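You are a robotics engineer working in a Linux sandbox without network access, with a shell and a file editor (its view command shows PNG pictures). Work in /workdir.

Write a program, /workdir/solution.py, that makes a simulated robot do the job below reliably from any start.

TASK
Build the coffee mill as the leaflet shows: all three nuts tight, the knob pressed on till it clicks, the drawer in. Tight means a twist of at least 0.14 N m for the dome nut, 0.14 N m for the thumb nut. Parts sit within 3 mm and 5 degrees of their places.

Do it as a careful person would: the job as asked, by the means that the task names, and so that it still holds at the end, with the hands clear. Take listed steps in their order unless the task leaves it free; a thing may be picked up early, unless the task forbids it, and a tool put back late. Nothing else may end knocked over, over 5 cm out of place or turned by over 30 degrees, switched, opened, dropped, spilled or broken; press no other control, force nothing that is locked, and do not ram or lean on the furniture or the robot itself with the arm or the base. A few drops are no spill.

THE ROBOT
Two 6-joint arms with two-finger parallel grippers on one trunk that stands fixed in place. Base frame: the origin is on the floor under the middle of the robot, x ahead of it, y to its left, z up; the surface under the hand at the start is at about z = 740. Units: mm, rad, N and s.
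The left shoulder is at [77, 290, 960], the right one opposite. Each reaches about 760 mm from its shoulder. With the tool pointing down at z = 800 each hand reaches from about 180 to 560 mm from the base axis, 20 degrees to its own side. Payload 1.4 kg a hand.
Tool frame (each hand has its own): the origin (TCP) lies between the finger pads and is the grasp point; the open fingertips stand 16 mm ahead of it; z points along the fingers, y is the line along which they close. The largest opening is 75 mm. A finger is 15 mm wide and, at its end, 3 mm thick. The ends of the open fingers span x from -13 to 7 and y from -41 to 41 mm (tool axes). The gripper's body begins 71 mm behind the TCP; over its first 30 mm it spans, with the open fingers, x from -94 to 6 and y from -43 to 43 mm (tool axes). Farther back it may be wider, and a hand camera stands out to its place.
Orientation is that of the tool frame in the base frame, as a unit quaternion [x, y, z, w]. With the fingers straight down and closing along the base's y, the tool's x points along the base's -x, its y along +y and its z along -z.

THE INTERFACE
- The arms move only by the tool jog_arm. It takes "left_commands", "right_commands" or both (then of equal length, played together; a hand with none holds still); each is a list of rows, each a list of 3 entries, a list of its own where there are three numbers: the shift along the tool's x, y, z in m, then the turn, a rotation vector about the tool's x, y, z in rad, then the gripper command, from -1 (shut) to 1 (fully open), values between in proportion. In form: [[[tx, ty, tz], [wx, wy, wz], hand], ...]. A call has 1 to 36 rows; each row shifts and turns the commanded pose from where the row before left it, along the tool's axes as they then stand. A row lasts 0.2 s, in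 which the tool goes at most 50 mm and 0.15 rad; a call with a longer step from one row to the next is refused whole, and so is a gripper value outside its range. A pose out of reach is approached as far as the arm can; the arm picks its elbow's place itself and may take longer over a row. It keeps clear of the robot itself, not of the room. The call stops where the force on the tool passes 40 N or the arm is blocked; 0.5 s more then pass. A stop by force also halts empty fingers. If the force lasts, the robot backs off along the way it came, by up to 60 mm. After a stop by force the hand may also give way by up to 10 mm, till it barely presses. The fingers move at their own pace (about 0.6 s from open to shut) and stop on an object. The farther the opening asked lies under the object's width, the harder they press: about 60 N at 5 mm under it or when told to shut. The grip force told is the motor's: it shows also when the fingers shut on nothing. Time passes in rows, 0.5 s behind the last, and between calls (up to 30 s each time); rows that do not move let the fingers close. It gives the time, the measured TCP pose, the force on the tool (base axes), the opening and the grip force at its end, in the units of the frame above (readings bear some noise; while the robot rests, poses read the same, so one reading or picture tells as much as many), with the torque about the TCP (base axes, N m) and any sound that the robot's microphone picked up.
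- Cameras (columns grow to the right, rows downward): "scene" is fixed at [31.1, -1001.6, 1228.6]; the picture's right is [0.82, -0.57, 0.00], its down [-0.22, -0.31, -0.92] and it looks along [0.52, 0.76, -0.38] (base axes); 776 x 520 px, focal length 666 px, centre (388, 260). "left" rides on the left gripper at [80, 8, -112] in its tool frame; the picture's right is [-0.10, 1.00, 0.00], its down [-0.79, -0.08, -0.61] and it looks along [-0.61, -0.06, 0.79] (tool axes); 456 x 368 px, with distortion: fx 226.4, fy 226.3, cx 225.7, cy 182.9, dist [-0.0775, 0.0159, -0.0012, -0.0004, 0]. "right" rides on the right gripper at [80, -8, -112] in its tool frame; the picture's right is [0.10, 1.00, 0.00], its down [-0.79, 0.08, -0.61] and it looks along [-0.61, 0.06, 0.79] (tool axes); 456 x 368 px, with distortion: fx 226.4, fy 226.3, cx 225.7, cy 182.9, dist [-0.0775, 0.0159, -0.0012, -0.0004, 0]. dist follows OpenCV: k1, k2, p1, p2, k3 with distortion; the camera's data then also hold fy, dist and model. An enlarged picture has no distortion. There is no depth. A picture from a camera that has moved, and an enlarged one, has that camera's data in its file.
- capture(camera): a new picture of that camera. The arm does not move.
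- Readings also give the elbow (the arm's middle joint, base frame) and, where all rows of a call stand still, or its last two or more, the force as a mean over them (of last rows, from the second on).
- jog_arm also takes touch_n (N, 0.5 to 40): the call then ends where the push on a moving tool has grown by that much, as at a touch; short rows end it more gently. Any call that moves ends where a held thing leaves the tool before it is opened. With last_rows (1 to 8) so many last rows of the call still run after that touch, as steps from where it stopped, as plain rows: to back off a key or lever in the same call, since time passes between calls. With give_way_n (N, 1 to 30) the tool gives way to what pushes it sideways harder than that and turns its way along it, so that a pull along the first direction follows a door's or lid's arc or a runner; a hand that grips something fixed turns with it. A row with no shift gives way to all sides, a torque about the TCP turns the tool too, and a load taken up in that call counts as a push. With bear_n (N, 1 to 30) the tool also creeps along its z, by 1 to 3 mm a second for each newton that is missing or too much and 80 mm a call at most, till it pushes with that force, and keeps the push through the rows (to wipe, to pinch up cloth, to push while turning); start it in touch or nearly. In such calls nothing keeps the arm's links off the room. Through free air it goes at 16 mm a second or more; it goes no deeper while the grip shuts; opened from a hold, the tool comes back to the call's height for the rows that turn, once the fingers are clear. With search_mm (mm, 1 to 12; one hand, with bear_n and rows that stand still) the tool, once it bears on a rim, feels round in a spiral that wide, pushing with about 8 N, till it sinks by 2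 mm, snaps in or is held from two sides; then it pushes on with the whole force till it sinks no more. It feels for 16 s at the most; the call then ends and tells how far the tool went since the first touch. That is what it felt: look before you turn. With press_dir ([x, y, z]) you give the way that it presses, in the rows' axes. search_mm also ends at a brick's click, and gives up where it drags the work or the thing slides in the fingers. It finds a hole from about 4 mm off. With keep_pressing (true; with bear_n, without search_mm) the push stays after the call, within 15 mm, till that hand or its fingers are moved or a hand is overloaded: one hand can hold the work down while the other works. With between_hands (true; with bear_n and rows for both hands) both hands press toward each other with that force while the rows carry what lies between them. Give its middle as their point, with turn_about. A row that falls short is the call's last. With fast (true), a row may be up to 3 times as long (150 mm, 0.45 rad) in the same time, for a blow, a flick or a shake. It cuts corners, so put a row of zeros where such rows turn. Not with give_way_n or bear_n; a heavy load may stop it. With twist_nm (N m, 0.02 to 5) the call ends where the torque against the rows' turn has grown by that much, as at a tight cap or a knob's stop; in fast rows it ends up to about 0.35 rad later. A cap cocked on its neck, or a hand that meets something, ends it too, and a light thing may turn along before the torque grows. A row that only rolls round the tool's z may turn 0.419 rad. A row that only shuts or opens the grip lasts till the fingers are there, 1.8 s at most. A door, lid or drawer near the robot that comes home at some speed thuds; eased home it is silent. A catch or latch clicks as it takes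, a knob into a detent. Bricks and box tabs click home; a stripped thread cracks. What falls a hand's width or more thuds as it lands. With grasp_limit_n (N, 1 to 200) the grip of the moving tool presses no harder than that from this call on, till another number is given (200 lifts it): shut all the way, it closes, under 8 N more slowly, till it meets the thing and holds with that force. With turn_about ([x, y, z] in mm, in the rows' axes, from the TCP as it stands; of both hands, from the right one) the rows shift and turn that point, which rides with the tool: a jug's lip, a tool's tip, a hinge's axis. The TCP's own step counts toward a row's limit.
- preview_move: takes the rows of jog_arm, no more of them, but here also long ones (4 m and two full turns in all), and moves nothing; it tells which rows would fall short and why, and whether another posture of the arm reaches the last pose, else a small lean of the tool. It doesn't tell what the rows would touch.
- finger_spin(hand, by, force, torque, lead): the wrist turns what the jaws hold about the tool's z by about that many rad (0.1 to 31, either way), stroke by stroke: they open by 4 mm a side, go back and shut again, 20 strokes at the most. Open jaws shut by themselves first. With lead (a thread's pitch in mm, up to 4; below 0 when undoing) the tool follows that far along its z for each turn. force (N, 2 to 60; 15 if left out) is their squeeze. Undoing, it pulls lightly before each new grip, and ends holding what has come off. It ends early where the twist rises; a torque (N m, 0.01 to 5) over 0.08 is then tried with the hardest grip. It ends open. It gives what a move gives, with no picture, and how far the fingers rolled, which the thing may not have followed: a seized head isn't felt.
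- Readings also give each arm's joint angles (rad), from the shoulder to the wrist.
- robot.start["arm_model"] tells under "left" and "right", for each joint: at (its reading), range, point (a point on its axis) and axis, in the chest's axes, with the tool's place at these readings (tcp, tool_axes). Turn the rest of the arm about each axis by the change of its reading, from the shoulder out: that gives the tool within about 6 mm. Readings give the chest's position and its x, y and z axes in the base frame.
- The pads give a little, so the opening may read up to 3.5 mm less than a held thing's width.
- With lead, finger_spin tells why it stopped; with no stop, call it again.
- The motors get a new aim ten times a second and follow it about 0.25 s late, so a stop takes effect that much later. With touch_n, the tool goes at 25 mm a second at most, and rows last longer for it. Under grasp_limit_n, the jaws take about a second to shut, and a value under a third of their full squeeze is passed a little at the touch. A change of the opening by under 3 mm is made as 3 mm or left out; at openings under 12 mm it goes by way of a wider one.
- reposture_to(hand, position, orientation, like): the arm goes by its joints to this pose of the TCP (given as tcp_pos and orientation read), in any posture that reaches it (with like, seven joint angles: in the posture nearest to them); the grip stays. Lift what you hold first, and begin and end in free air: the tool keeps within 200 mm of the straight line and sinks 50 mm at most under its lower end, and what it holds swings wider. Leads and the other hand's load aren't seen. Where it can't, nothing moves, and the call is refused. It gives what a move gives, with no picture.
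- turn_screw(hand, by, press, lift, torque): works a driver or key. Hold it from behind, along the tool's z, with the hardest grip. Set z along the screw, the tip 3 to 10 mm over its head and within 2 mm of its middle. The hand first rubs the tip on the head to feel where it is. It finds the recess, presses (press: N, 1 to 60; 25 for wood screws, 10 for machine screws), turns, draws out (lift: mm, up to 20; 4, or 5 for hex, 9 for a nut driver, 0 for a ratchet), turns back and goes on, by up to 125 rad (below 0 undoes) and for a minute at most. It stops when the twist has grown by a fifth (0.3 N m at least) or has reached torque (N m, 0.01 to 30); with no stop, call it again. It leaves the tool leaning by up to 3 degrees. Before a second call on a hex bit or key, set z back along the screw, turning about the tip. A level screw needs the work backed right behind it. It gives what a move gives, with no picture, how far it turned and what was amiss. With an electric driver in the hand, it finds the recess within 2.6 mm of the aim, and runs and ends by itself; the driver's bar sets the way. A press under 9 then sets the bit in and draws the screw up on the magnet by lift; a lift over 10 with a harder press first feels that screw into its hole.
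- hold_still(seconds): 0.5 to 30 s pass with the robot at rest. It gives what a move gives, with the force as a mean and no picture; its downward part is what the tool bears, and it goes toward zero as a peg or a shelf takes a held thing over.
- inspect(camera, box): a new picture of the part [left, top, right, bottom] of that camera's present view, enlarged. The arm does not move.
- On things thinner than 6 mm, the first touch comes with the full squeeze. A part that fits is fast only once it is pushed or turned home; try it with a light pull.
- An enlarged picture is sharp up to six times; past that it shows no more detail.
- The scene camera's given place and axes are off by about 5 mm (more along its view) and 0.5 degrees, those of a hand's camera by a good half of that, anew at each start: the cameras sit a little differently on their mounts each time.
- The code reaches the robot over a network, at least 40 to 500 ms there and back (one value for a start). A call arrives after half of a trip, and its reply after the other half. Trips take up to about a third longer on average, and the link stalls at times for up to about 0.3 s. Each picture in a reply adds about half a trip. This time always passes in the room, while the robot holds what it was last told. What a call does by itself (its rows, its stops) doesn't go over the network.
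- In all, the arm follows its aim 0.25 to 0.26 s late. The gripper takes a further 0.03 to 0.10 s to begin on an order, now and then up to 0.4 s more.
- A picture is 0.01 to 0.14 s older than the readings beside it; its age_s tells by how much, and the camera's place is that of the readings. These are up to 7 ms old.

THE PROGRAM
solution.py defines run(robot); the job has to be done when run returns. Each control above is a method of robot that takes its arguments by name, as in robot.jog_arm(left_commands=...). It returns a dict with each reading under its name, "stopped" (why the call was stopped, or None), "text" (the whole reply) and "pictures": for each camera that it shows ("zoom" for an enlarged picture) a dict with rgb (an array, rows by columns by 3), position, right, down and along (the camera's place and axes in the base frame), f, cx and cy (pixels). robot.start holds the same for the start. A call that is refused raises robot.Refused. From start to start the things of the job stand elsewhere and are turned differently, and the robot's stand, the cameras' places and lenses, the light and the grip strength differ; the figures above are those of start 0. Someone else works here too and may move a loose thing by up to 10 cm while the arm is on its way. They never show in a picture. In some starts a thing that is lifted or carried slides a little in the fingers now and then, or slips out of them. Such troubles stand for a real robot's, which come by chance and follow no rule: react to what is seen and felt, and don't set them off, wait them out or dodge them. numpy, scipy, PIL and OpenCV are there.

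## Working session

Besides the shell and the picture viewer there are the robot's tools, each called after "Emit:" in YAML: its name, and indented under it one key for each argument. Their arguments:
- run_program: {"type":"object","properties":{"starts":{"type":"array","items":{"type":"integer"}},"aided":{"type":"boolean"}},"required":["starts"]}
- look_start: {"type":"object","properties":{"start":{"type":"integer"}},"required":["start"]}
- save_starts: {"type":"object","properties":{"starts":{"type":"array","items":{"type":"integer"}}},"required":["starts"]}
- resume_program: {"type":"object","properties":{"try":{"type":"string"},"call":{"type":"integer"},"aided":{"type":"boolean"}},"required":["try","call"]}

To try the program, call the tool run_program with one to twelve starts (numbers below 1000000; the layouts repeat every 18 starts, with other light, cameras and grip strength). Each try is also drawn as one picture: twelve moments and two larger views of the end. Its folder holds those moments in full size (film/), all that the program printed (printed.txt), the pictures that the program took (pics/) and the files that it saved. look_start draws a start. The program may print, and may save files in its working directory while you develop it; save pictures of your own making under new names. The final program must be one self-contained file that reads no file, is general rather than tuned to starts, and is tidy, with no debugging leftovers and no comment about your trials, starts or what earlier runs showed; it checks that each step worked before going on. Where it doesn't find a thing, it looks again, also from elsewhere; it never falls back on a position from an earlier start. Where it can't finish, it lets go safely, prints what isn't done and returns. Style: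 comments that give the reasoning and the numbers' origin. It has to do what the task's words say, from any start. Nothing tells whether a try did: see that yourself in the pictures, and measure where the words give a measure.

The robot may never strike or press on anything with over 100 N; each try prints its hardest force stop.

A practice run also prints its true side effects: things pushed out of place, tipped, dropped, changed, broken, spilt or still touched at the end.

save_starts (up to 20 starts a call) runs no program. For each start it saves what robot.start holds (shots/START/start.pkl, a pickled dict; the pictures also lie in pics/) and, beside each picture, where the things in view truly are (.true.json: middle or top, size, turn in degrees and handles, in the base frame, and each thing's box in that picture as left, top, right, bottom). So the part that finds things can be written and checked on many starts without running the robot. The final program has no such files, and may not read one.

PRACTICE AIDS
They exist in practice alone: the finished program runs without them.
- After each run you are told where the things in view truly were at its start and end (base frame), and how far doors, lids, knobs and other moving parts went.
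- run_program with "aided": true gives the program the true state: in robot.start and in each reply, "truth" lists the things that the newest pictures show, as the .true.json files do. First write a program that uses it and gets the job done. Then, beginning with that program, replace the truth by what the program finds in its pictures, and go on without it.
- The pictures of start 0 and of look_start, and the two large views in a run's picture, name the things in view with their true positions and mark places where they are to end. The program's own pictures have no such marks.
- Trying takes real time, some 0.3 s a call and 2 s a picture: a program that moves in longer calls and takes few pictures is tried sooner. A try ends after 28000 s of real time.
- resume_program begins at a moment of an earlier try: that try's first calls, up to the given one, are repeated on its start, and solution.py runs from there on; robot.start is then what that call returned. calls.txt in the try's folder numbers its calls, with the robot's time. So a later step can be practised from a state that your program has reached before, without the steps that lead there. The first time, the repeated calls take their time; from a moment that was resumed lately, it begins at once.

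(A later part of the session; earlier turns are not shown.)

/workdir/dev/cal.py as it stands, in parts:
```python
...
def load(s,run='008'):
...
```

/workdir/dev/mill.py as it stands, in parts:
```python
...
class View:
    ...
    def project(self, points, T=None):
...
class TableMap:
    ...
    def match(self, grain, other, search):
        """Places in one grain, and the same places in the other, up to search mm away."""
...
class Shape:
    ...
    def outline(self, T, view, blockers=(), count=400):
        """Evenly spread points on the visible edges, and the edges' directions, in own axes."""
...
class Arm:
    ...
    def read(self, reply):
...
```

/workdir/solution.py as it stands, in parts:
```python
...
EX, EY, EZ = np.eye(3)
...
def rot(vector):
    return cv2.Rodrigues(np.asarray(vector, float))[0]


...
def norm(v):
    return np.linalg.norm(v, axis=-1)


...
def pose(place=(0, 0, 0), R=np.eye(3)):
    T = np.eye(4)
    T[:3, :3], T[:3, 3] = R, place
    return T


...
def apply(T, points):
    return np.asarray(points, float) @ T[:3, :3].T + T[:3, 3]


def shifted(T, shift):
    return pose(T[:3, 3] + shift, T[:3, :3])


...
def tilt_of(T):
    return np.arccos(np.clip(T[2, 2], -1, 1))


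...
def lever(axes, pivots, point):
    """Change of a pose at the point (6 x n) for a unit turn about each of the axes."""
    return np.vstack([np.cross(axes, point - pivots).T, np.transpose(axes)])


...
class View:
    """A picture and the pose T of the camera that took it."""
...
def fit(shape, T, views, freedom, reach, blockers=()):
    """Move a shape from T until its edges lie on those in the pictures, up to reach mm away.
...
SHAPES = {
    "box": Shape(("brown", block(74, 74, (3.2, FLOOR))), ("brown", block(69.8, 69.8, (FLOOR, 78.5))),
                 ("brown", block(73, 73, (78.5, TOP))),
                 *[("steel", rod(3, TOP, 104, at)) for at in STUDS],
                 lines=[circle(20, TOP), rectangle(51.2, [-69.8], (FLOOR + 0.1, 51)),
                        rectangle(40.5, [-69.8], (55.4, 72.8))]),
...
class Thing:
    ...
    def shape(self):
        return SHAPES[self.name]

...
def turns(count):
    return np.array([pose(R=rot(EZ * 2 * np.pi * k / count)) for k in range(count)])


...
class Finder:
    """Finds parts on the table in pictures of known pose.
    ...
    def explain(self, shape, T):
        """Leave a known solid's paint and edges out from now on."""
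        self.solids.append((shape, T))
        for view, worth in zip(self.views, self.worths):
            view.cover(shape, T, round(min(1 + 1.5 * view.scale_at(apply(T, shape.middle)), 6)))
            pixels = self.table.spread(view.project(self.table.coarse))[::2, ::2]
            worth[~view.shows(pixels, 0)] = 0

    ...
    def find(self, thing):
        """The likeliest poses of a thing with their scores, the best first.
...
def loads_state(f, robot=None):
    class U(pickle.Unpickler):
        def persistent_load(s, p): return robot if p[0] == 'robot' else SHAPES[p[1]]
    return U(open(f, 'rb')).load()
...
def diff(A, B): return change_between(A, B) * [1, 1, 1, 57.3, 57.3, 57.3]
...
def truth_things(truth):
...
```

View /workdir/start0/pics/000_scene.png

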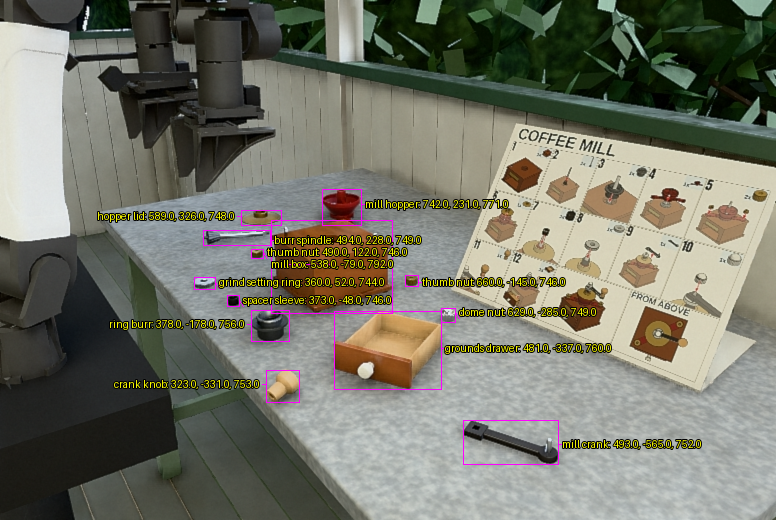

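```bash
cd /workdir; cat dev/nl.py; python dev/nl.py 046_start59 'hopper' 90 | cut -c1-200
```

```text
# compact nut log: nl.py RUN from_label to_label
import sys,re
L=open(f'runs/{sys.argv[1]}/out.txt').read().split('\n')
a=next(i for i,l in enumerate(L) if l.startswith('== checkpoint '+sys.argv[2]))
out=[];tw=[]
def flush():
    global tw
    if tw: out.append(f'   tw x{len(tw)} '+' '.join(tw[-8:])); tw=[]
for l in L[a+1:]:
    if l.startswith('== checkpoint') : break
    m=re.match(r'\[(\d+) (\d+)s\] (\w+)',l)
    if not m: continue
    k=m.group(3)
    if k=='twist':
        t=re.findall(r'\[([^\]]*)\]',l)[-1].split(); tw.append(t[2]+('R' if 'out of reach' in l else '')); continue
    flush()
    if k=='stroke':
        br=re.findall(r'\[([^\]]*)\]',l); why='TQ' if 'torque grew' in l else 'OOR' if 'out of reach' in l else 'LEFT' if 'left the tool' in l else 'STOP' if 'stopped' in l else ''
        out.append(f'{m.group(1)} {m.group(2)}s stroke {float(l.split()[-1]):.0f} {why} d[{" ".join(br[1].split())}] F[{" ".join(br[2].split())}] T[{" ".join(br[-1].split())}] w'+l.split(' w ')[1][:4])
    elif k in('nut','range','tug') or '!!' in l: out.append(l[:130])
flush()
print('\n'.join(out[:int(sys.argv[3]) if len(sys.argv)>3 else 99]))
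756 1196s stroke 142  d[-0.17 1.2 -1.29 -0.32 0.41 0.] F[1.7 -2. 2.5] T[-0.04 0.06 0.04] w18.4
[759 1200s] tug left [ 0.07 -1.37 -0.19  1.12  1.21  0.86] F [-1.6  3.1 -1.9] w 18.4 
[759 1200s] range [ -15.41 -160.41]
[765 1207s] nut [ 0.04  0.26  5.75 12.23  0.  ]
767 1214s stroke 144  d[-0.27 0.07 -0.67 -0.68 0.51 0.] F[1.9 -1.6 -0.5] T[-0.07 0.04 0.06] w18.4
771 1224s stroke 144  d[0.66 0.31 -0.55 -0.51 0.08 0.] F[1.4 -1.2 -0.4] T[-0.03 0. 0.02] w19.1
775 1234s stroke 144  d[-0.56 0.11 -0.13 -0.87 0.33 0.] F[1.5 -1.7 -0.6] T[-0.07 0.06 0.02] w19.6
779 1244s stroke 144  d[-1.36 -0.35 0.37 -0.65 0.47 0.] F[0.2 -1.5 -0.3] T[-0.13 -0.05 0.] w19.6
[785 1249s] nut [-0.53 -0.63  4.34 12.23  0.  ]
787 1256s stroke 144  d[0.4 0.6 0.59 -0.41 0.23 0.] F[0.7 -1.5 -0.3] T[-0.04 -0.03 0.02] w18.6
791 1266s stroke 144  d[-0.13 0.31 0.97 -0.66 0.5 0.] F[0.1 -2.3 0.1] T[-0.06 -0.07 0.05] w18.4
795 1277s stroke 144  d[0.7 0.6 0.87 -0.42 0.15 0.] F[2.1 -1.7 -0.6] T[0. 0. 0.02] w19.1
799 1287s stroke 144  d[-0.39 0.06 1.01 -0.61 0.22 0.] F[1.1 -0.6 0.5] T[-0.14 0.06 0.08] w19.6
[805 1292s] nut [-0.72 -0.72  2.63 12.23  0.  ]
807 1298s stroke 144  d[0.45 -0.1 0.53 -0.59 0.13 0.] F[1.9 -1.3 -0.9] T[-0.11 -0.06 0.04] w19.6
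811 1308s stroke 144  d[-0.06 -0.08 0.57 -0.66 0.06 0.] F[1.4 -2.1 -1.] T[0.07 0.07 0.02] w18.4
815 1319s stroke 144  d[0.29 0.1 0.31 -0.72 0.15 0.] F[1.5 -0.6 -1.3] T[-0.15 -0.01 0.02] w18.4
819 1329s stroke 144  d[0.48 -0.08 0.93 -0.57 -0.13 0.] F[2.6 -1.4 -0.2] T[0.05 0.13 0.08] w18.9
[825 1334s] nut [-0.75 -0.82  1.19 12.23  0.  ]
827 1340s stroke 144  d[-0.84 -0.1 0.46 -0.73 0.29 0.] F[0.6 -2. 0.3] T[-0.13 0.06 0.02] w19.6
831 1350s stroke 144  d[-0.46 0.31 0.96 -0.85 0.03 0.] F[0.3 -1.9 0.3] T[0. 0.05 0.03] w19.6
835 1359s stroke 102 TQ d[-4.47 -0.93 -0.13 -1.83 0.55 0.01] F[-1.3 1.9 -0.8] T[0.12 0.14 -0.01] w18.9
   tw x2 0.35 0.43
[843 1364s] nut [ -4.3   -2.    -0.15 -96.41   0.  ]
```

```bash
cd /workdir; for s in 54 55 57 59 60 62 68 69; do echo "--- $s"; grep -e '!!' -e '==' runs/046_start$s/out.txt | cut -c1-150 | sed 's/== checkpoint //; s/: call [0-9]*//; s/cpu=.*//' | head -24; done
```

```text
--- 54
box t=283.7 
spindle t=403.0 
ring burr t=476.2 
hopper t=559.1 
first thumb nut t=810.4 
[512 810s] !! TROUBLE the thumb nut was not found @ <lambda>>set_thumb_nut>part | 
[1438 1700s] !! TROUBLE the thumb nut does not get tight @ <lambda>>set_thumb_nut>run_down | left hand out of reach, approached as far as the arm can:
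[1443 1705s] !! TROUBLE the left arm was stopped on its way (out of reach) @ start_afresh>take_stock>survey>park>travel | left hand out of reach, appr
[1448 1711s] !! TROUBLE the left arm was stopped on its way (out of reach) @ start_afresh>take_stock>survey>park>travel | left hand out of reach, appr
[1453 1717s] !! TROUBLE the left arm was stopped on its way (out of reach) @ start_afresh>take_stock>survey>park>travel | left hand out of reach, appr
!! GAVE UP second thumb nut
== end 1724.0
--- 55
box t=301.2 
spindle t=363.7 
[224 396s] !! TROUBLE the ring burr is not where it should be @ set_burr>over_spindle>bring>fetch>pick>take>find_again | 
[273 481s] !! TROUBLE no grasp was found for the ring burr @ set_burr>over_spindle>bring>fetch | 
[316 568s] !! TROUBLE no grasp was found for the ring burr @ set_burr>over_spindle>bring>fetch | 
[359 650s] !! TROUBLE no grasp was found for the ring burr @ set_burr>over_spindle>bring>fetch | 
[402 735s] !! TROUBLE no grasp was found for the ring burr @ set_burr>over_spindle>bring>fetch | 
!! GAVE UP ring burr
== end 750.8
--- 57
box t=282.4 
spindle t=374.6 
ring burr t=458.0 
[360 593s] !! TROUBLE the hopper does not go in @ set_hopper>enter | 
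hopper t=812.9 
first thumb nut t=1114.6 
[651 1128s] !! TROUBLE the thumb nut is not where it should be @ <lambda>>set_thumb_nut>bring>fetch>pick>take>find_again | 
[1230 1908s] !! TROUBLE the fingers have missed the thumb nut @ <lambda>>set_thumb_nut>run_down | stopped in row 3 (left hand): the held thing left th
second thumb nut t=2130.4 
lid t=2206.8 
sleeve t=2284.4 
setting ring t=2354.1 
crank t=2498.4 
[1605 2498s] !! TROUBLE the dome nut was not found @ set_dome_nut>part | 
[1647 2580s] !! TROUBLE the dome nut was not found @ set_dome_nut>part | 
[1687 2666s] !! TROUBLE the dome nut was not found @ set_dome_nut>part | 
[1725 2750s] !! TROUBLE the dome nut was not found @ set_dome_nut>part | 
[1769 2848s] !! TROUBLE the dome nut was not found @ set_dome_nut>part | 
!! GAVE UP dome nut
== end 2865.2
--- 59
[63 132s] !! TROUBLE the setting ring has slipped out of the fingers @ set_box>move_aside>put_down>go>travel>carry | stopped in row 7 (left hand): the
[383 626s] !! TROUBLE the box could not be brought within reach @ set_box | 
box t=801.4 
spindle t=896.6 
ring burr t=963.8 
hopper t=1099.5 
first thumb nut t=1366.3 
second thumb nut t=2517.9 
lid t=2593.3 
sleeve t=2654.9 
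setting ring t=2718.1 
crank t=2789.6 
[2248 3057s] !! TROUBLE the fingers have missed the dome nut @ set_dome_nut>run_down | 
[2322 3198s] !! TROUBLE the right hand has missed the crank @ set_dome_nut>hold_crank | 
[2379 3312s] !! TROUBLE the dome nut is not where it should be @ set_dome_nut>return_to_nut>take>find_again | 
[2434 3418s] !! TROUBLE the dome nut is not where it should be @ set_dome_nut>return_to_nut>take>find_again | 
[2479 3498s] !! TROUBLE the dome nut was not found @ set_dome_nut>part | 
!! GAVE UP dome nut
== end 3514.4
--- 60
box t=268.9 
spindle t=346.6 
ring burr t=465.7 
hopper t=564.0 
first thumb nut t=882.5 
second thumb nut t=1317.6 
lid t=1386.6 
sleeve t=1479.4 
setting ring t=1549.7 
[999 1591s] !! TROUBLE the crank has slipped out of the fingers @ set_crank>over_spindle>bring>go>travel>carry | heard: thud | stopped in row 10 (left
crank t=1791.3 
dome nut t=2069.5 
[1330 2166s] !! TROUBLE the knob does not sit right @ set_knob>leave | 
[1444 2387s] !! TROUBLE the knob could not be picked up @ set_knob>bring>fetch | 
[1547 2575s] !! TROUBLE the knob could not be picked up @ set_knob>bring>fetch | 
[1653 2783s] !! TROUBLE the knob could not be picked up @ set_knob>bring>fetch | 
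[1762 2991s] !! TROUBLE the knob could not be picked up @ set_knob>bring>fetch | 
!! GAVE UP knob
== end 2998.6
--- 62
[122 252s] !! TROUBLE the ring burr has slipped out of the fingers @ set_box>move_aside>put_down>go>travel>carry | stopped in row 11 (left hand): the 
box t=456.2 
spindle t=577.4 
[277 577s] !! TROUBLE the ring burr was not found @ set_burr>over_spindle>part | 
[361 736s] !! TROUBLE the ring burr does not reach its seat @ set_burr>set_home | 
[365 747s] !! TROUBLE the ring burr does not come off the mill @ start_afresh>let_go>lay_down>lift_off | 
[492 999s] !! TROUBLE the ring burr does not go in @ set_burr>enter | 
[594 1207s] !! TROUBLE the ring burr does not go in @ set_burr>enter | 
!! GAVE UP ring burr
== end 1239.2
--- 68
[104 222s] !! TROUBLE the spindle has slipped out of the fingers @ set_box>move_aside>put_down>go>travel>carry | stopped in row 8 (left hand): the hel
box t=407.3 
spindle t=521.7 
ring burr t=599.5 
[390 742s] !! TROUBLE the hopper does not go in @ set_hopper>enter | 
[446 873s] !! TROUBLE the hopper is not where it should be @ set_hopper>over_spindle>bring>fetch>pick>take>find_again | 
hopper t=1058.0 
first thumb nut t=1391.1 
[730 1429s] !! TROUBLE the right arm was stopped on its way (out of reach) @ <lambda>>set_thumb_nut>bring>watch>travel | 
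[733 1444s] !! TROUBLE the thumb nut has slipped out of the fingers @ start_afresh>let_go>lay_down>put_down>go>travel>carry | stopped in row 25 (left 
[788 1567s] !! TROUBLE the right arm was stopped on its way (out of reach) @ <lambda>>set_thumb_nut>bring>watch>travel | 
[792 1571s] !! TROUBLE the thumb nut does not come off the mill @ start_afresh>let_go>lay_down>lift_off | left hand out of reach, approached as far as
[796 1575s] !! TROUBLE the thumb nut does not come off the mill @ start_afresh>let_go>lay_down>lift_off | left hand out of reach, approached as far as
!! GAVE UP second thumb nut
== end 1597.5
--- 69
[109 213s] !! TROUBLE the thumb nut is not where it should be @ set_box>move_aside>pick>take>find_again | 
box t=453.9 
[310 568s] !! TROUBLE the spindle does not go in @ set_spindle>enter | 
spindle t=767.3 
[440 788s] !! TROUBLE the ring burr has slipped out of the fingers @ set_burr>over_spindle>bring>fetch>pick>slide>carry | stopped in row 6 (left hand)
ring burr t=971.5 
[627 1080s] !! TROUBLE the hopper does not reach its seat @ set_hopper>set_home | 
[631 1089s] !! TROUBLE the hopper does not come off the mill @ start_afresh>let_go>lay_down>lift_off | 
[635 1096s] !! TROUBLE the hopper does not come off the mill @ start_afresh>let_go>lay_down>lift_off | 
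[641 1107s] !! TROUBLE the hopper does not come off the mill @ start_afresh>let_go>lay_down>lift_off | 
[660 1146s] !! TROUBLE the hopper is not where it should be @ start_afresh>let_go>lay_down>put_down>find_again | 
!! GAVE UP hopper
== end 1153.5
```

```bash
cd /workdir; export OMP_NUM_THREADS=1 OPENBLAS_NUM_THREADS=1; cat > dev/t50.py <<'E'
import sys; sys.path.insert(0,'/workdir')
from solution import *
import glob
def views_of(ds):
    out=[]
    for d in ds:
        v=View.__new__(View); v.__dict__.update(d); out.append(v)
    return out
def in_hand(tool, T):
    axes = tool[:3, :3]
    return np.hstack([np.vstack([axes * [2, 0.4, 2], np.zeros((3, 3))]), lever(axes.T, apply(tool, (0, 0, 11)), T[:3, 3]) * [0.01, 0.03, 0.01]])
if __name__=='__main__':
  for f in sorted(glob.glob(f'cases/046*hold_{sys.argv[1]}.pkl'), key=lambda f:(f.split('hold')[1],f)):
    name,T,ds,bl,tool,tr=loads_state(f); vs=views_of(ds); sh=SHAPES[name]
    A,b=fit(sh,T,vs,in_hand(tool,T),3,bl)
    res=[]
    for piv in (-0.16,-0.08,0,0.08,0.16):
      for dz in (0,-4):
        pad=apply(tool,(0,0,11)); S=pose(pad+dz*EZ,rot(tool[:3,1]*piv))@shifted(T,-pad)
        B,c=fit(sh,S,vs,in_hand(tool,S),3,bl); B,c=fit(sh,B,vs,in_hand(tool,B),1.5,bl); res.append((c,piv,dz,B))
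    c,piv,dz,B=max(res,key=first)
    m=lambda X: apply(X,sh.middle)
    print(f[15:22],name,len(vs),'lean',round(np.degrees(np.arccos(-tool[2,2]))),f'{b:.2f} {c:.2f}',piv,dz,'A-T',diff(T,A).round(1),'B-A',diff(A,B).round(1),'tilt',np.degrees([tilt_of(B),tilt_of(tr)]).round(1) if tr is not None else None)
E
python dev/t50.py hopper
```

```text
54_0317 hopper 2 lean 56 0.49 0.49 -0.08 0 A-T [ 1.1 -0.1  0.5 -0.3 -0.4 -0.3] B-A [ 0.1  0.1 -0.1 -0.  -0.  -0.1] tilt [1.4 1. ]
54_0357 hopper 2 lean 55 0.33 0.47 -0.08 0 A-T [ 1.2  1.4 -0.2 -0.1  0.4 -0.6] B-A [ 0.3 -0.7  0.6 -0.7 -0.5  0.1] tilt [0.8 0. ]
57_0295 hopper 2 lean 15 0.45 0.47 -0.08 0 A-T [ 0.9 -0.2 -0.3 -0.1 -0.3 -0.3] B-A [ 0.1  0.  -0.1 -0.1  0.   2.7] tilt [0.6 1. ]
57_0438 hopper 2 lean 15 0.49 0.52 -0.08 0 A-T [ 0.8 -0.1  0.4  0.  -0.1  0. ] B-A [-0.  0.  0.  0.  0.  0.] tilt [0.5 1. ]
57_0482 hopper 2 lean 15 0.55 0.56 0.08 0 A-T [-0.  -0.  -0.2 -0.1  0.1 -0.2] B-A [-0.  0. -0. -0.  0. -0.] tilt [0.3 0. ]
59_0608 hopper 2 lean 15 0.45 0.55 0 0 A-T [-1.1  0.6 -3.1  0.3  0.8 -1.6] B-A [-0.4  0.4 -0.   0.3  0.3 -0.8] tilt [1.1 1. ]
59_0688 hopper 2 lean 16 0.50 0.53 0 0 A-T [-0.7  0.8 -1.   0.7  0.5 -0.6] B-A [ 0.1  0.  -0.   0.  -0.1 -0.2] tilt [0.6 1. ]
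60_0298 hopper 2 lean 15 0.62 0.62 0 -4 A-T [-0.5  0.3  0.2 -0.   0.1  0.1] B-A [-0. -0. -0. -0.  0.  0.] tilt [0.2 0. ]
60_0344 hopper 2 lean 15 0.62 0.63 0.08 0 A-T [ 0.1 -0.1 -0.2 -0.1 -0.1 -0. ] B-A [-0.  -0.   0.  -0.   0.  -0.1] tilt [0.4 0. ]
68_0326 hopper 2 lean 62 0.42 0.39 0 0 A-T [-0.2  0.4 -0.2  0.3  0.6 -0.3] B-A [ 0.   0.1 -0.  -0.   0.1 -0.3] tilt [1.1 0. ]
68_0513 hopper 2 lean 15 0.55 0.57 0 -4 A-T [-1.2  0.3  0.3 -0.1  0.2 -0.1] B-A [ 0.  -0.1 -0.2  0.   0.1 -0.1] tilt [0.4 0. ]
68_0538 hopper 2 lean 15 0.59 0.60 -0.08 0 A-T [-0.  -0.1 -0.1 -0.2  0.1 -0.2] B-A [-0. -0. -0. -0.  0. -0.] tilt [0.2 0. ]
69_0566 hopper 2 lean 55 0.34 0.36 0 0 A-T [-2.  -0.8  0.5  0.2  0.9  0.2] B-A [-0.2 -0.3  0.1  0.1  0.1  0.1] tilt [0.8 1. ]
69_0627 hopper 2 lean 56 0.23 0.38 0.08 0 A-T [-1.3 -0.2 -0.5 -0.7  1.4 -0.6] B-A [-2.8 -1.8  1.9 -1.7  2.1 -0.1] tilt [3.2 4. ]
```

```bash
cd /workdir; python - <<'E'
import glob,re,collections,numpy as np
D=collections.defaultdict(list)
for f in glob.glob('runs/046_*/out.txt'):
    L=open(f).read().split('\n')
    for i,l in enumerate(L):
        m=re.match(r'\[\d+ \d+s\] refit ([a-z ]+) ([\d.]+)',l)
        if m:
            nxt=re.match(r'\[\d+ \d+s\] (\w+)',L[i+1]); prv=re.match(r'\[\d+ \d+s\] (\w+)',L[i-1])
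            k='left' if nxt and nxt.group(1)=='left' else 'seat' if nxt and nxt.group(1)=='seat' else 'views' if prv and prv.group(1) in('located',) else 'second' if prv and prv.group(1)=='refit' and L[i-1].split(']')[0]==l.split(']')[0] else 'table'
            D[m.group(1),k].append(float(m.group(2)))
for k in sorted(D): v=np.sort(D[k]); print(k,len(v),v[:5],'med',np.median(v).round(2))
E
```

```text
('box', 'table') 46 [0.36 0.38 0.44 0.45 0.47] med 0.56
('box', 'views') 63 [0.03 0.04 0.43 0.53 0.53] med 0.63
('crank', 'left') 3 [0.3  0.44 0.48] med 0.44
('crank', 'seat') 3 [0.7  0.75 0.75] med 0.75
('crank', 'table') 10 [0.72 0.76 0.79 0.79 0.8 ] med 0.8
('crank', 'views') 14 [0.03 0.04 0.18 0.18 0.18] med 0.2
('dome nut', 'table') 9 [0.01 0.03 0.49 0.53 0.53] med 0.53
('dome nut', 'views') 11 [0.47 0.75 0.76 0.77 0.78] med 0.78
('hopper', 'left') 5 [0.59 0.61 0.66 0.68 0.68] med 0.66
('hopper', 'seat') 6 [0.23 0.33 0.5  0.55 0.59] med 0.52
('hopper', 'table') 12 [0.   0.03 0.46 0.5  0.56] med 0.62
('hopper', 'views') 8 [0.34 0.42 0.45 0.45 0.49] med 0.47
('knob', 'left') 1 [0.09] med 0.09
('knob', 'table') 25 [0.22 0.25 0.26 0.27 0.27] med 0.32
('knob', 'views') 1 [0.85] med 0.85
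('lid', 'left') 3 [0.79 0.84 0.85] med 0.84
('lid', 'seat') 3 [0.75 0.79 0.83] med 0.79
('lid', 'table') 7 [0.65 0.68 0.76 0.8  0.8 ] med 0.8
('lid', 'views') 3 [0.75 0.8  0.82] med 0.8
('ring burr', 'left') 6 [0.71 0.73 0.8  0.83 0.89] med 0.82
('ring burr', 'seat') 7 [0.47 0.67 0.69 0.72 0.76] med 0.72
('ring burr', 'table') 24 [0.09 0.33 0.34 0.36 0.41] med 0.65
('ring burr', 'views') 9 [0.44 0.46 0.57 0.64 0.66] med 0.66
('setting ring', 'left') 3 [0.65 0.69 0.71] med 0.69
('setting ring', 'seat') 3 [0.72 0.76 0.78] med 0.76
('setting ring', 'table') 14 [0.49 0.58 0.66 0.67 0.67] med 0.7
('setting ring', 'views') 3 [0.68 0.83 0.85] med 0.83
('sleeve', 'left') 3 [0.85 0.89 0.9 ] med 0.89
('sleeve', 'seat') 3 [0.64 0.74 0.88] med 0.74
('sleeve', 'table') 13 [0.56 0.63 0.65 0.66 0.73] med 0.84
('sleeve', 'views') 3 [0.78 0.8  0.86] med 0.8
('spindle', 'left') 8 [0.62 0.64 0.65 0.66 0.67] med 0.66
('spindle', 'seat') 8 [0.61 0.62 0.64 0.64 0.64] med 0.64
('spindle', 'second') 31 [0.  0.  0.  0.  0.3] med 0.63
('spindle', 'table') 33 [0.31 0.34 0.35 0.42 0.46] med 0.56
('spindle', 'views') 13 [0.5  0.54 0.58 0.58 0.6 ] med 0.63
('square', 'second') 4 [0.63 0.68 0.69 0.7 ] med 0.68
('stud', 'second') 9 [0.63 0.65 0.65 0.66 0.69] med 0.69
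('thumb nut', 'table') 40 [0.01 0.02 0.54 0.55 0.61] med 0.84
('thumb nut', 'views') 65 [0.71 0.72 0.73 0.74 0.74] med 0.8
```

```bash
cd /workdir; export OMP_NUM_THREADS=1 OPENBLAS_NUM_THREADS=1; cat > dev/t51.py <<'E'
import sys; sys.path.insert(0,'/workdir'); sys.path.insert(0,'/workdir/dev')
from t50 import *
ims=[]
for tag in sys.argv[2:]:
    f=glob.glob(f'cases/046_start{tag}_hold_{sys.argv[1]}.pkl')[0]
    name,T,ds,bl,tool,tr=loads_state(f); vs=views_of(ds); sh=SHAPES[name]
    A,b=fit(sh,T,vs,in_hand(tool,T),3,bl)
    row=[]
    for v in vs:
        im=cv2.resize((255*(v.rgb/255.)**0.7).astype(np.uint8),None,fx=1.6,fy=1.6,interpolation=cv2.INTER_CUBIC)
        p,_=sh.outline(A,v,bl,500)
        for x,y in np.rint((v.project(apply(A,p))+.5)*1.6-.5).astype(int): im[y,x]=(0,255,0)
        row.append(im[60:520])
    ims.append(np.hstack(row))
cv2.imwrite('v/a.png',np.vstack(ims)[...,::-1])
E
python dev/t51.py hopper 57_0295 68_0326 69_0566
```

```text
(no output)
```

View /workdir/v/a.png

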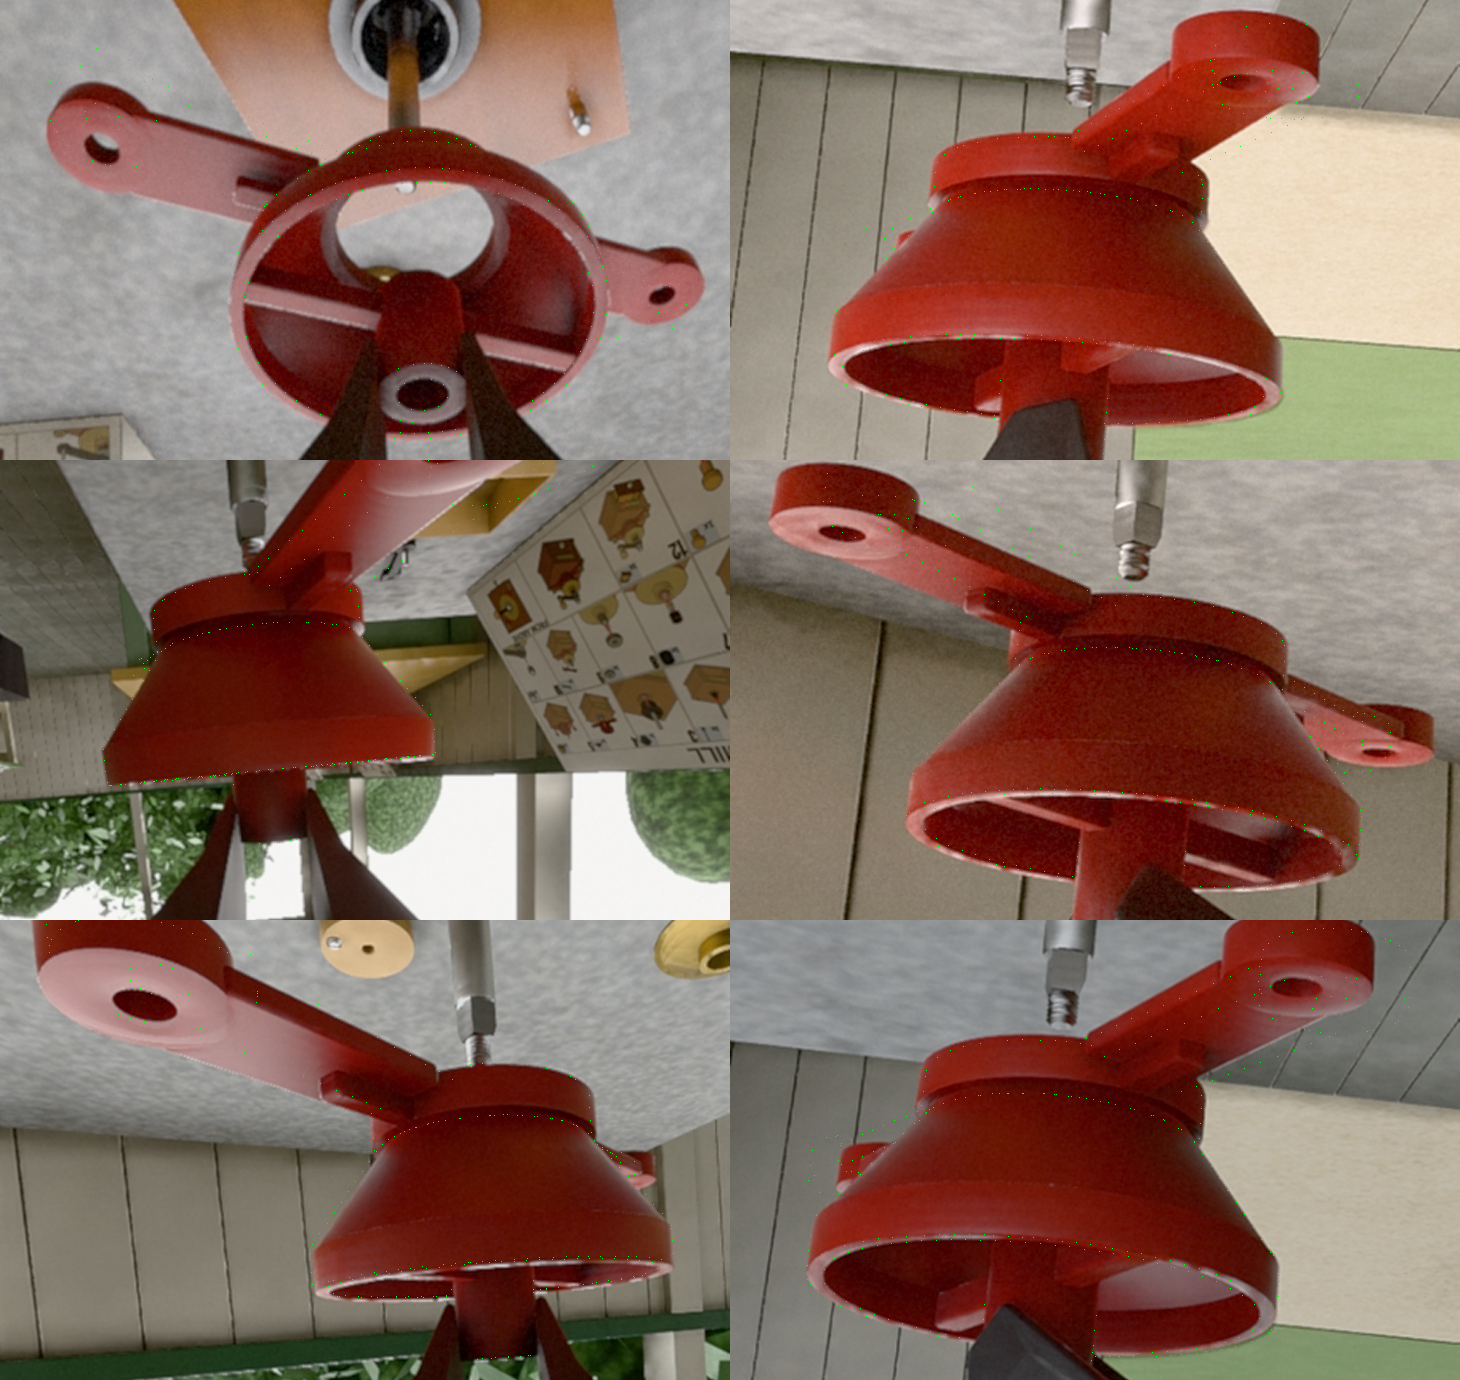

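```bash
cd /workdir; for s in 54 55 57 59 60 62 68 69; do echo "--- $s"; grep -E '\] (stuck|inside)|== checkpoint|does not' runs/046_start$s/out.txt | sed -E 's/== checkpoint ([a-z ]+):.*/=\1/; s/\[[0-9]+ ([0-9]+)s\] inside.*/in/; s/\[[0-9]+ ([0-9]+)s\] stuck left \[([^]]*)\] F \[([^]]*)\].*/\nSTUCK \1 [\2] F[\3]/; s/\[.*TROUBLE/!!/; s/@.*//' | tr -s ' ' | tr '\n' ' ' | sed 's/STUCK/\n  STUCK/g' | cut -c1-230; echo; done
```

```text
--- 54
=box in =spindle in =ring burr in in =hopper =first thumb nut !! the thumb nut does not get tight  

--- 55
=box in =spindle 

--- 57
=box in =spindle in =ring burr in  
  STUCK 536 [ 0.93 -0.72 3.28 0.15 0.19 -0.04] F[-0.9 0.1 -1.1]  
  STUCK 552 [ 0.83 -0.65 2.91 0.03 -0.09 0.15] F[-1.3 0.4 -1. ]  
  STUCK 572 [ 1.3 -0.5 3.38 0.1 0.07 -0.05] F[-0.8 0. -0.7]  
  STUCK 593 [ 1.17 -1.66 3.19 0.24 0.34 -0.12] F[-0.1 0.6 0.6] !! the hopper does not go in  in in =hopper =first thumb nut =second thumb nut in =lid in =sleeve in =setting ring in =crank 

--- 59
=box in =spindle in =ring burr in  
  STUCK 1043 [ 0.82 -0.61 5.73 0.15 0.1 -0.04] F[-0.3 -0.2 -1.9]  
  STUCK 1069 [ 0.66 0.12 4.19 0.09 -0.05 0.02] F[-1.1 -0.3 -1.7] in =hopper =first thumb nut =second thumb nut in =lid in =sleeve in =setting ring in =crank 

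--- 60
=box in =spindle in =ring burr in in =hopper =first thumb nut =second thumb nut in =lid in =sleeve in =setting ring in =crank =dome nut in !! the knob does not sit right  

--- 62
=box in =spindle in !! the ring burr does not reach its seat  !! the ring burr does not come off the mill   
  STUCK 958 [ 5.45 -5.84 13.53 -1.29 -1.41 -0.2 ] F[ 0.8 -1.4 -0.9]  
  STUCK 986 [ 6.08 -6.69 10.43 -1.37 -1.49 -0.28] F[ 1.2 -2.4 -0.4]  
  STUCK 999 [ 5.01 -6.89 10.86 -1.41 -1.37 -0.68] F[ 0.2 -0.3 -0.9] !! the ring burr does not go in   
  STUCK 1183 [ 1.31 -3.37 13.96 -0.63 -0.45 -0.16] F[-0.3 -0.9 -2.5]  
  STUCK 1195 [ 1.96 -3.27 13.95 -0.51 -0.21 -0.09] F[ 1.4 -1.2 -0.6]  
  STUCK 1207 [ 1.52 -2.16 14.79 -0.24 -0.48 -0.03] F[-1.1 -0.2 -1. ] !! the ring burr does not go in  

--- 68
=box in =spindle in =ring burr in  
  STUCK 695 [ 1.04 -0.48 4.68 -0.1 0.09 -0.22] F[-1.4 0.4 -0.4]  
  STUCK 710 [ 0.78 -0.82 4.69 -0.25 0.09 -0.18] F[-0.9 0.5 -1.1]  
  STUCK 726 [ 0.26 -1.43 4.66 -0.63 -0.19 -0.26] F[-1.7 -0.2 -0.1]  
  STUCK 742 [-2.14 -1.9 3.69 -0.75 0.81 -0.15] F[-1.5 -0.9 -1.9] !! the hopper does not go in  in in =hopper =first thumb nut !! the thumb nut does not come off the mill  !! the thumb nut does not come off the mill  

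--- 69
=box  
  STUCK 547 [ 1.64 -0.75 1.2 0.07 0.91 0.03] F[-0.8 0.5 0.1]  
  STUCK 557 [ 1.03 -0.79 1.08 -0. 0.38 0.15] F[-1.1 0.5 1.5]  
  STUCK 568 [ 0.96 -0.98 1.13 -0. 0.52 0.19] F[-1.5 1.4 0.5] !! the spindle does not go in   
  STUCK 750 [ 0.92 -0.99 0.76 0.11 0.52 -0.13] F[-0.8 -0.6 -1.9] in =spindle in =ring burr in  
  STUCK 1046 [ 1.4 -1. 4.69 0.17 -0.17 0.01] F[-0.4 1.1 -1.6]  
  STUCK 1061 [-0.13 1.73 1.19 0.52 -0.11 0.48] F[-1.6 0.7 -1. ] in !! the hopper does not reach its seat  !! the hopper does not come off the mill  !! the hopper does not come off the mill  !! the hopper does not come off the mill
```

```bash
cd /workdir; export OMP_NUM_THREADS=1 OPENBLAS_NUM_THREADS=1; ls cases/*finder* | sed 's/cases.//' | tr '\n' ' '; cat > dev/t52.py <<'E'
import sys; sys.path.insert(0,'/workdir')
from solution import *
import time, resource
for f in sys.argv[1:]:
    table,views,tr,stock=loads_state(f); t0=time.process_time()
    truth=truth_things(tr); F=Finder(table,views); out=[]
    fitted=[(n,T,s) for n,T,s in stock if s is not None]; boxT=None
    for n,T,seat in [stock[0]]+fitted+[s for s in stock[1:] if s[2] is None]:
        th=Thing(n,T)
        if seat is not None: F.explain(th.shape,boxT@seat); continue
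        if n=='stand' and T is not None: F.explain(th.shape,T); continue
        g=F.find(th); o=[x for x in truth if x.name==n]
        ds=[min([norm(x.middle-apply(T,th.shape.middle)) for x in o],default=-1) for _,T in g]
        if not g or g[0][0]<0.8 or ds[0]>9: out.append(f'   {n}: '+' '.join(f'{s:.2f}({d:.0f})' for (s,_),d in zip(g,ds))+' true '+' '.join(str(np.r_[x.middle,np.degrees(tilt_of(x.T))].round()) for x in o))
        if n=='box': boxT=g[0][1] if T is None else max(g[0][1]@turns(4),key=lambda X:X[:,0]@T[:,0])
        if g and g[0][0]>0.6: F.explain(th.shape,g[0][1])
    print(f[6:-11],f'{time.process_time()-t0:.0f}s',resource.getrusage(0).ru_maxrss//1024,'MB',*['\n'+o for o in out],flush=True)
E
(python dev/t52.py $(ls cases/046_start57*finder* | sed -n '1p;5p') $(ls cases/046_start54*finder*) $(ls cases/046_start60*finder* | sed -n 3p) > /tmp/a.log &  python dev/t52.py $(ls cases/046_start62*finder* | head -3) $(ls cases/046_start68*finder* | head -2) > /tmp/b.log; wait); cat /tmp/a.log /tmp/b.log
```

```text
044_start36_0000_finder.pkl 044_start37_0000_finder.pkl 044_start39_0000_finder.pkl 044_start44_0000_finder.pkl 044_start50_0000_finder.pkl 044_start51_0000_finder.pkl 046_start54_0047_finder.pkl 046_start54_0558_finder.pkl 046_start55_0050_finder.pkl 046_start55_0273_finder.pkl 046_start55_0316_finder.pkl 046_start55_0359_finder.pkl 046_start55_0402_finder.pkl 046_start57_0049_finder.pkl 046_start57_0413_finder.pkl 046_start57_0696_finder.pkl 046_start57_1278_finder.pkl 046_start57_1647_finder.pkl 046_start57_1687_finder.pkl 046_start57_1725_finder.pkl 046_start57_1769_finder.pkl 046_start59_0046_finder.pkl 046_start59_0112_finder.pkl 046_start59_0425_finder.pkl 046_start59_2295_finder.pkl 046_start59_2365_finder.pkl 046_start59_2420_finder.pkl 046_start59_2479_finder.pkl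 046_start60_0047_finder.pkl 046_start60_1046_finder.pkl 046_start60_1369_finder.pkl 046_start60_1486_finder.pkl 046_start60_1585_finder.pkl 046_start60_1691_finder.pkl 046_start62_0044_finder.pkl 046_start62_0169_finder.pkl 046_start62_0321_finder.pkl 046_start62_0426_finder.pkl 046_start62_0542_finder.pkl 046_start68_0047_finder.pkl 046_start68_0151_finder.pkl 046_start68_0443_finder.pkl 046_start68_0488_finder.pkl 046_start68_0776_finder.pkl 046_start69_0045_finder.pkl 046_start69_0157_finder.pkl 046_start69_0364_finder.pkl 046_start69_0485_finder.pkl 046_start57_0049 32s 362 MB 
   dome nut: 0.71(4) 0.44(677) 0.43(283) 0.00(165) true [363. 158. 749.   0.]
046_start57_1647 13s 514 MB 
   dome nut: 0.73(4) 0.35(766) 0.27(195) 0.23(256) true [355. 242. 749.   0.]
046_start54_0047 27s 540 MB 
   thumb nut: 0.71(6) 0.51(95) 0.21(444) 0.20(214) true [ 660. -145.  746.    0.] [490. 122. 746.   0.]
046_start54_0558 12s 573 MB
046_start60_1369 8s 599 MB
046_start62_0044 26s 338 MB
046_start62_0169 18s 496 MB 
   ring burr: 0.68(2) 0.37(492) 0.35(248) 0.17(88) true [ 411. -105.  756.  180.]
046_start62_0321 12s 529 MB
046_start68_0047 29s 583 MB
046_start68_0151 20s 583 MB
```

```bash
cd /workdir; python dev/nl.py 046_start60 'crank' 40 | cut -c1-150; grep -A14 '== checkpoint crank' runs/046_start60/out.txt | cut -c1-170 | head -1; grep -E 'on tip|wiggled' runs/046_start{59,60,57}/out.txt | cut -c1-130; tail -22 runs/046_start60/printed.txt | cut -c1-200
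```

```text
1169 1877s stroke 116  d[-0.6 -1.42 0.28 -0.3 -0.13 0.] F[1.6 -2.1 4.9] T[0.02 0.04 0.07] w19.6
[1172 1880s] tug left [ 1.84  0.53  0.2   0.22  0.71 -0.45] F [-3.3  0.2 -2.8] w 19.6 
[1172 1880s] range [ 50.61 -69.39]
[1176 1887s] nut [ 0.91  1.29  3.37 62.78  0.  ]
1178 1894s stroke 119  d[-0.97 -0.14 -0.42 -0.41 -0.23 0.] F[1.9 -1.6 1.] T[0.04 0.04 0.04] w19.1
1182 1904s stroke 119  d[-0.6 -2.08 0.41 -0.39 -0.28 0.] F[1.8 -3.2 1.4] T[0.08 0.06 0.03] w18.3
1186 1914s stroke 119  d[-0.5 -1.93 -0.65 0.04 -0.14 0.] F[1.5 -2.2 0.5] T[-0.02 -0.01 0.04] w19.6
1190 1924s stroke 119  d[-0.49 -0.28 0.23 -0.18 -0.01 -0.] F[1. -2.5 1.9] T[0.06 0.01 0.09] w19.1
[1194 1929s] nut [ 1.1   1.59  1.48 62.78  0.  ]
1196 1935s stroke 119  d[-0.42 -2.41 1. -0.34 -0.15 0.] F[1.9 -1.6 2.3] T[0. 0.01 0.05] w18.5
1200 1945s stroke 119  d[-0.14 -1.76 -0.78 -0.38 0.06 -0.] F[0.2 -3. 0.4] T[0. -0.11 0.04] w19.6
1204 1955s stroke 119  d[-0.27 -2.12 0.79 -0.58 -0.2 -0.] F[1.4 -3.9 2.6] T[0.07 -0.02 0.03] w18.5
1208 1966s stroke 119  d[-0.28 -2.03 0.51 -0.43 -0.18 0.] F[1.4 -2.5 2.] T[0.02 0. 0.03] w19.4
[1212 1970s] nut [ 1.18  1.61  0.36 62.78  0.  ]
1214 1977s stroke 119  d[-0.33 -1.02 -0.01 -0.29 0.1 -0.] F[0.9 -1.7 1.6] T[-0.03 -0.08 0.06] w19.4
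1218 1987s stroke 119  d[-0.42 -2.1 -0.07 -0.43 0.19 -0.] F[1.4 -2.8 1.8] T[0.05 -0.04 0.07] w18.5
1222 1998s stroke 119  d[-0.75 -2.81 0.98 -0.46 -0.11 -0.] F[1.8 -2.5 1.2] T[0.02 0.01 0.04] w19.6
1227 2009s stroke 119  d[0.57 -2.67 -0.22 -0.79 -0.34 0.] F[1.2 -2.7 1.9] T[0.03 -0.01 0.06] w18.9
[1231 2013s] nut [ 1.47  1.83 -1.93 62.78  0.  ]
1233 2020s stroke 119  d[-0.53 -3.05 2.02 -0.25 -0.03 -0.] F[0.1 -3.1 2.1] T[0.02 -0.14 0.06] w18.5
1238 2032s stroke 119  d[-0.44 -3. 2.7 -0.59 -0.32 0.] F[1.4 -1.5 1.9] T[0.01 0.05 0.06] w19.6
1242 2039s stroke 8 TQ d[3.97 1.66 -0.27 0.67 0.59 0.] F[3.2 0.5 2.8] T[-0.03 0.03 0.09] w22.0
   tw x1 0.51
[1256 2067s] nut [ 0.74  2.35 -1.7  12.25  0.  ]
== checkpoint crank: call 1121 t=1791.3 cpu=128
runs/046_start59/out.txt:[750 1182s] on tip left [-0.32  0.53 -1.33  0.06  0.77  0.24] F [-0.4  0.7 -0.7] w 18.9 
runs/046_start59/out.txt:[753 1188s] wiggled left [ 0.17  0.07 -1.34  0.2   0.89  0.28] F [ 0.5 -0.9  0.1] w 18.9 
runs/046_start59/out.txt:[892 1462s] on tip left [ 0.07  0.38 -1.87 -0.57  0.55  0.35] F [ 0.6 -0.8 -0.9] w 19.6 
runs/046_start59/out.txt:[895 1467s] wiggled left [ 0.06  0.69 -2.03 -0.46  0.64  0.57] F [-0.2  0.4 -1.2] w 19.6 
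runs/046_start59/out.txt:[2156 2891s] on tip left [-0.28  0.42  0.67 -0.11  0.67  0.2 ] F [0.  0.2 0. ] w 19.6 
runs/046_start59/out.txt:[2159 2896s] wiggled left [0.15 0.41 0.7  0.03 0.71 0.28] F [ 0.  -0.2 -0.1] w 19.6 
runs/046_start60/out.txt:[417 675s] on tip left [-0.1   0.56 -1.5   0.04  0.01  0.12] F [ 0.2 -0.8 -0.1] w 19.6 
runs/046_start60/out.txt:[420 681s] wiggled left [-0.17  0.96 -1.89 -0.28 -0.46  0.13] F [ 1.1 -1.2  1.1] w 19.6 
runs/046_start60/out.txt:[565 964s] on tip left [-0.14 -0.88 -1.35  0.44  0.43 -0.18] F [ 0.2  0.5 -2.7] w 18.5 
runs/046_start60/out.txt:[568 970s] wiggled left [-0.15 -0.91 -1.92  0.41  0.3   0.08] F [-0.2  1.  -1.9] w 18.5 
runs/046_start60/out.txt:[1163 1862s] on tip left [ 0.58  0.26 -0.81  0.65  0.53 -0.11] F [-1.   0.2  1.4] w 19.6 
runs/046_start60/out.txt:[1166 1867s] wiggled left [ 0.92  0.47 -1.04  0.67  0.49 -0.27] F [0.5 0.4 0.5] w 19.6 
runs/046_start57/out.txt:[550 911s] on tip left [ 0.57 -0.24 -0.54  0.26  0.21 -0.1 ] F [ 0.5  0.5 -0.8] w 18.4 
runs/046_start57/out.txt:[553 916s] wiggled left [ 0.22 -0.46 -1.51  0.34  0.31 -0.19] F [-1.   0.1 -1.4] w 18.4 
runs/046_start57/out.txt:[751 1322s] on tip left [-0.09 -0.17 -0.23  0.32  0.67  0.08] F [-0.2  0.1 -0.3] w 19.4 
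runs/046_start57/out.txt:[754 1328s] wiggled left [-0.5   0.42 -1.79  0.51  0.82  0.09] F [-0.2  0.3 -1.6] w 19.4 
Trying again: the crank has slipped out of the fingers.
Trying again: the knob does not sit right.
Trying again: the knob could not be picked up.
Trying again: the knob could not be picked up.
Trying again: the knob could not be picked up.
Trying again: the knob could not be picked up.
```

```bash
cd /workdir; export OMP_NUM_THREADS=1; grep -l 'dome' runs/0[23]*/out.txt | tail -8; python - <<'E'
import pickle
log=pickle.load(open('runs/046_start60/log.pkl','rb'))
seen=None
for n,name,k,r in log[1150:1340]:
    tr=r.get('truth') or []
    d={t['name']:t for t in tr}
    if 'dome nut' in d and name=='capture':
        print(n,r.get('time'),[ (x,d[x].get('centre'),d[x].get('yaw'),d[x].get('tilt')) for x in ('dome nut','mill crank','burr spindle') if x in d])
print(d.get('dome nut'), [t for t in tr if 'thumb' in t['name']][:1])
E
```

```text
runs/030_start7/out.txt
runs/031_start7/out.txt
runs/033_start7/out.txt
runs/034_start7/out.txt
runs/035_start7/out.txt
runs/036_start7/out.txt
runs/037_start7/out.txt
1156 None [('dome nut', [366.0, 126.0, 939.0], 90.0, 0), ('mill crank', [351.0, 87.0, 924.0], -113.0, 1), ('burr spindle', [366.0, 126.0, 858.0], -21.0, 0)]
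1175 None [('dome nut', [367.0, 126.0, 933.0], -28.0, 1), ('mill crank', [351.0, 87.0, 923.0], -112.0, 0), ('burr spindle', [366.0, 126.0, 859.0], -24.0, 1)]
1193 None [('dome nut', [367.0, 126.0, 932.0], -146.0, 0), ('mill crank', [350.0, 87.0, 923.0], -113.0, 0), ('burr spindle', [367.0, 126.0, 858.0], -32.0, 0)]
1211 None [('dome nut', [367.0, 126.0, 931.0], 103.0, 0), ('mill crank', [350.0, 87.0, 923.0], -113.0, 0), ('burr spindle', [367.0, 126.0, 858.0], -32.0, 0)]
1230 None [('dome nut', [367.0, 126.0, 929.0], -10.0, 0), ('mill crank', [350.0, 87.0, 923.0], -113.0, 0), ('burr spindle', [367.0, 126.0, 858.0], -33.0, 0)]
1255 None [('dome nut', [365.0, 125.0, 929.0], 2.0, 0), ('mill crank', [338.0, 159.0, 921.0], 128.0, 4), ('burr spindle', [366.0, 125.0, 859.0], -139.0, 0)]
1260 None [('dome nut', [365.0, 125.0, 929.0], 2.0, 0), ('mill crank', [338.0, 159.0, 921.0], 128.0, 4), ('burr spindle', [366.0, 125.0, 859.0], -139.0, 0)]
1261 None [('dome nut', [365.0, 125.0, 929.0], 2.0, 0), ('mill crank', [338.0, 159.0, 921.0], 128.0, 4), ('burr spindle', [366.0, 125.0, 859.0], -139.0, 0)]
1264 None [('dome nut', [365.0, 125.0, 929.0], 2.0, 0), ('mill crank', [338.0, 159.0, 921.0], 128.0, 4), ('burr spindle', [366.0, 125.0, 859.0], -139.0, 0)]
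1265 None [('dome nut', [365.0, 125.0, 929.0], 2.0, 0), ('mill crank', [338.0, 159.0, 921.0], 128.0, 4), ('burr spindle', [366.0, 125.0, 859.0], -139.0, 0)]
1270 None [('dome nut', [365.0, 125.0, 929.0], 2.0, 0), ('mill crank', [338.0, 159.0, 921.0], 128.0, 4), ('burr spindle', [366.0, 125.0, 859.0], -139.0, 0)]
1281 None [('dome nut', [365.0, 125.0, 929.0], 2.0, 0), ('mill crank', [338.0, 159.0, 921.0], 128.0, 4), ('burr spindle', [366.0, 125.0, 859.0], -139.0, 0)]
1282 None [('dome nut', [365.0, 125.0, 929.0], 2.0, 0), ('mill crank', [338.0, 159.0, 921.0], 128.0, 4), ('burr spindle', [366.0, 125.0, 859.0], -139.0, 0)]
1285 None [('dome nut', [365.0, 125.0, 929.0], 2.0, 0), ('mill crank', [338.0, 159.0, 921.0], 128.0, 4), ('burr spindle', [366.0, 125.0, 859.0], -139.0, 0)]
1286 None [('dome nut', [365.0, 125.0, 929.0], 2.0, 0), ('mill crank', [338.0, 159.0, 921.0], 128.0, 4), ('burr spindle', [366.0, 125.0, 859.0], -139.0, 0)]
1289 None [('dome nut', [365.0, 125.0, 929.0], 2.0, 0), ('mill crank', [338.0, 159.0, 921.0], 128.0, 4), ('burr spindle', [366.0, 125.0, 859.0], -139.0, 0)]
1290 None [('dome nut', [365.0, 125.0, 929.0], 2.0, 0), ('mill crank', [338.0, 159.0, 921.0], 128.0, 4), ('burr spindle', [366.0, 125.0, 859.0], -139.0, 0)]
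1294 None [('dome nut', [365.0, 125.0, 929.0], 2.0, 0), ('mill crank', [338.0, 159.0, 921.0], 128.0, 4), ('burr spindle', [366.0, 125.0, 859.0], -139.0, 0)]
1327 None [('dome nut', [366.0, 126.0, 929.0], 10.0, 1), ('mill crank', [333.0, 154.0, 920.0], 139.0, 4), ('burr spindle', [366.0, 126.0, 859.0], -131.0, 1)]
1328 None [('dome nut', [366.0, 126.0, 929.0], 10.0, 1), ('mill crank', [333.0, 154.0, 920.0], 139.0, 4), ('burr spindle', [366.0, 126.0, 859.0], -131.0, 1)]
1335 None [('dome nut', [366.0, 126.0, 929.0], 10.0, 1), ('mill crank', [333.0, 154.0, 920.0], 139.0, 4), ('burr spindle', [366.0, 126.0, 859.0], -131.0, 1)]
1337 None [('dome nut', [366.0, 126.0, 929.0], 10.0, 1), ('mill crank', [333.0, 154.0, 920.0], 139.0, 4), ('burr spindle', [366.0, 126.0, 859.0], -131.0, 1)]
1339 None [('dome nut', [366.0, 126.0, 929.0], 10.0, 1), ('mill crank', [333.0, 154.0, 920.0], 139.0, 4), ('burr spindle', [366.0, 126.0, 859.0], -131.0, 1)]
{'name': 'dome nut', 'centre': [366.0, 126.0, 929.0], 'size': [21.0, 21.0, 18.0], 'yaw': 10.0, 'tilt': 1, 'foot_top_z': [920.0, 938.0]} [{'name': 'thumb nut', 'centre': [329.0, 58.0, 842.0], 'size': [21.0, 21.0, 12.0], 'yaw': 115.0, 'tilt': 0, 'foot_top_z': [836.0, 848.0]}]
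```

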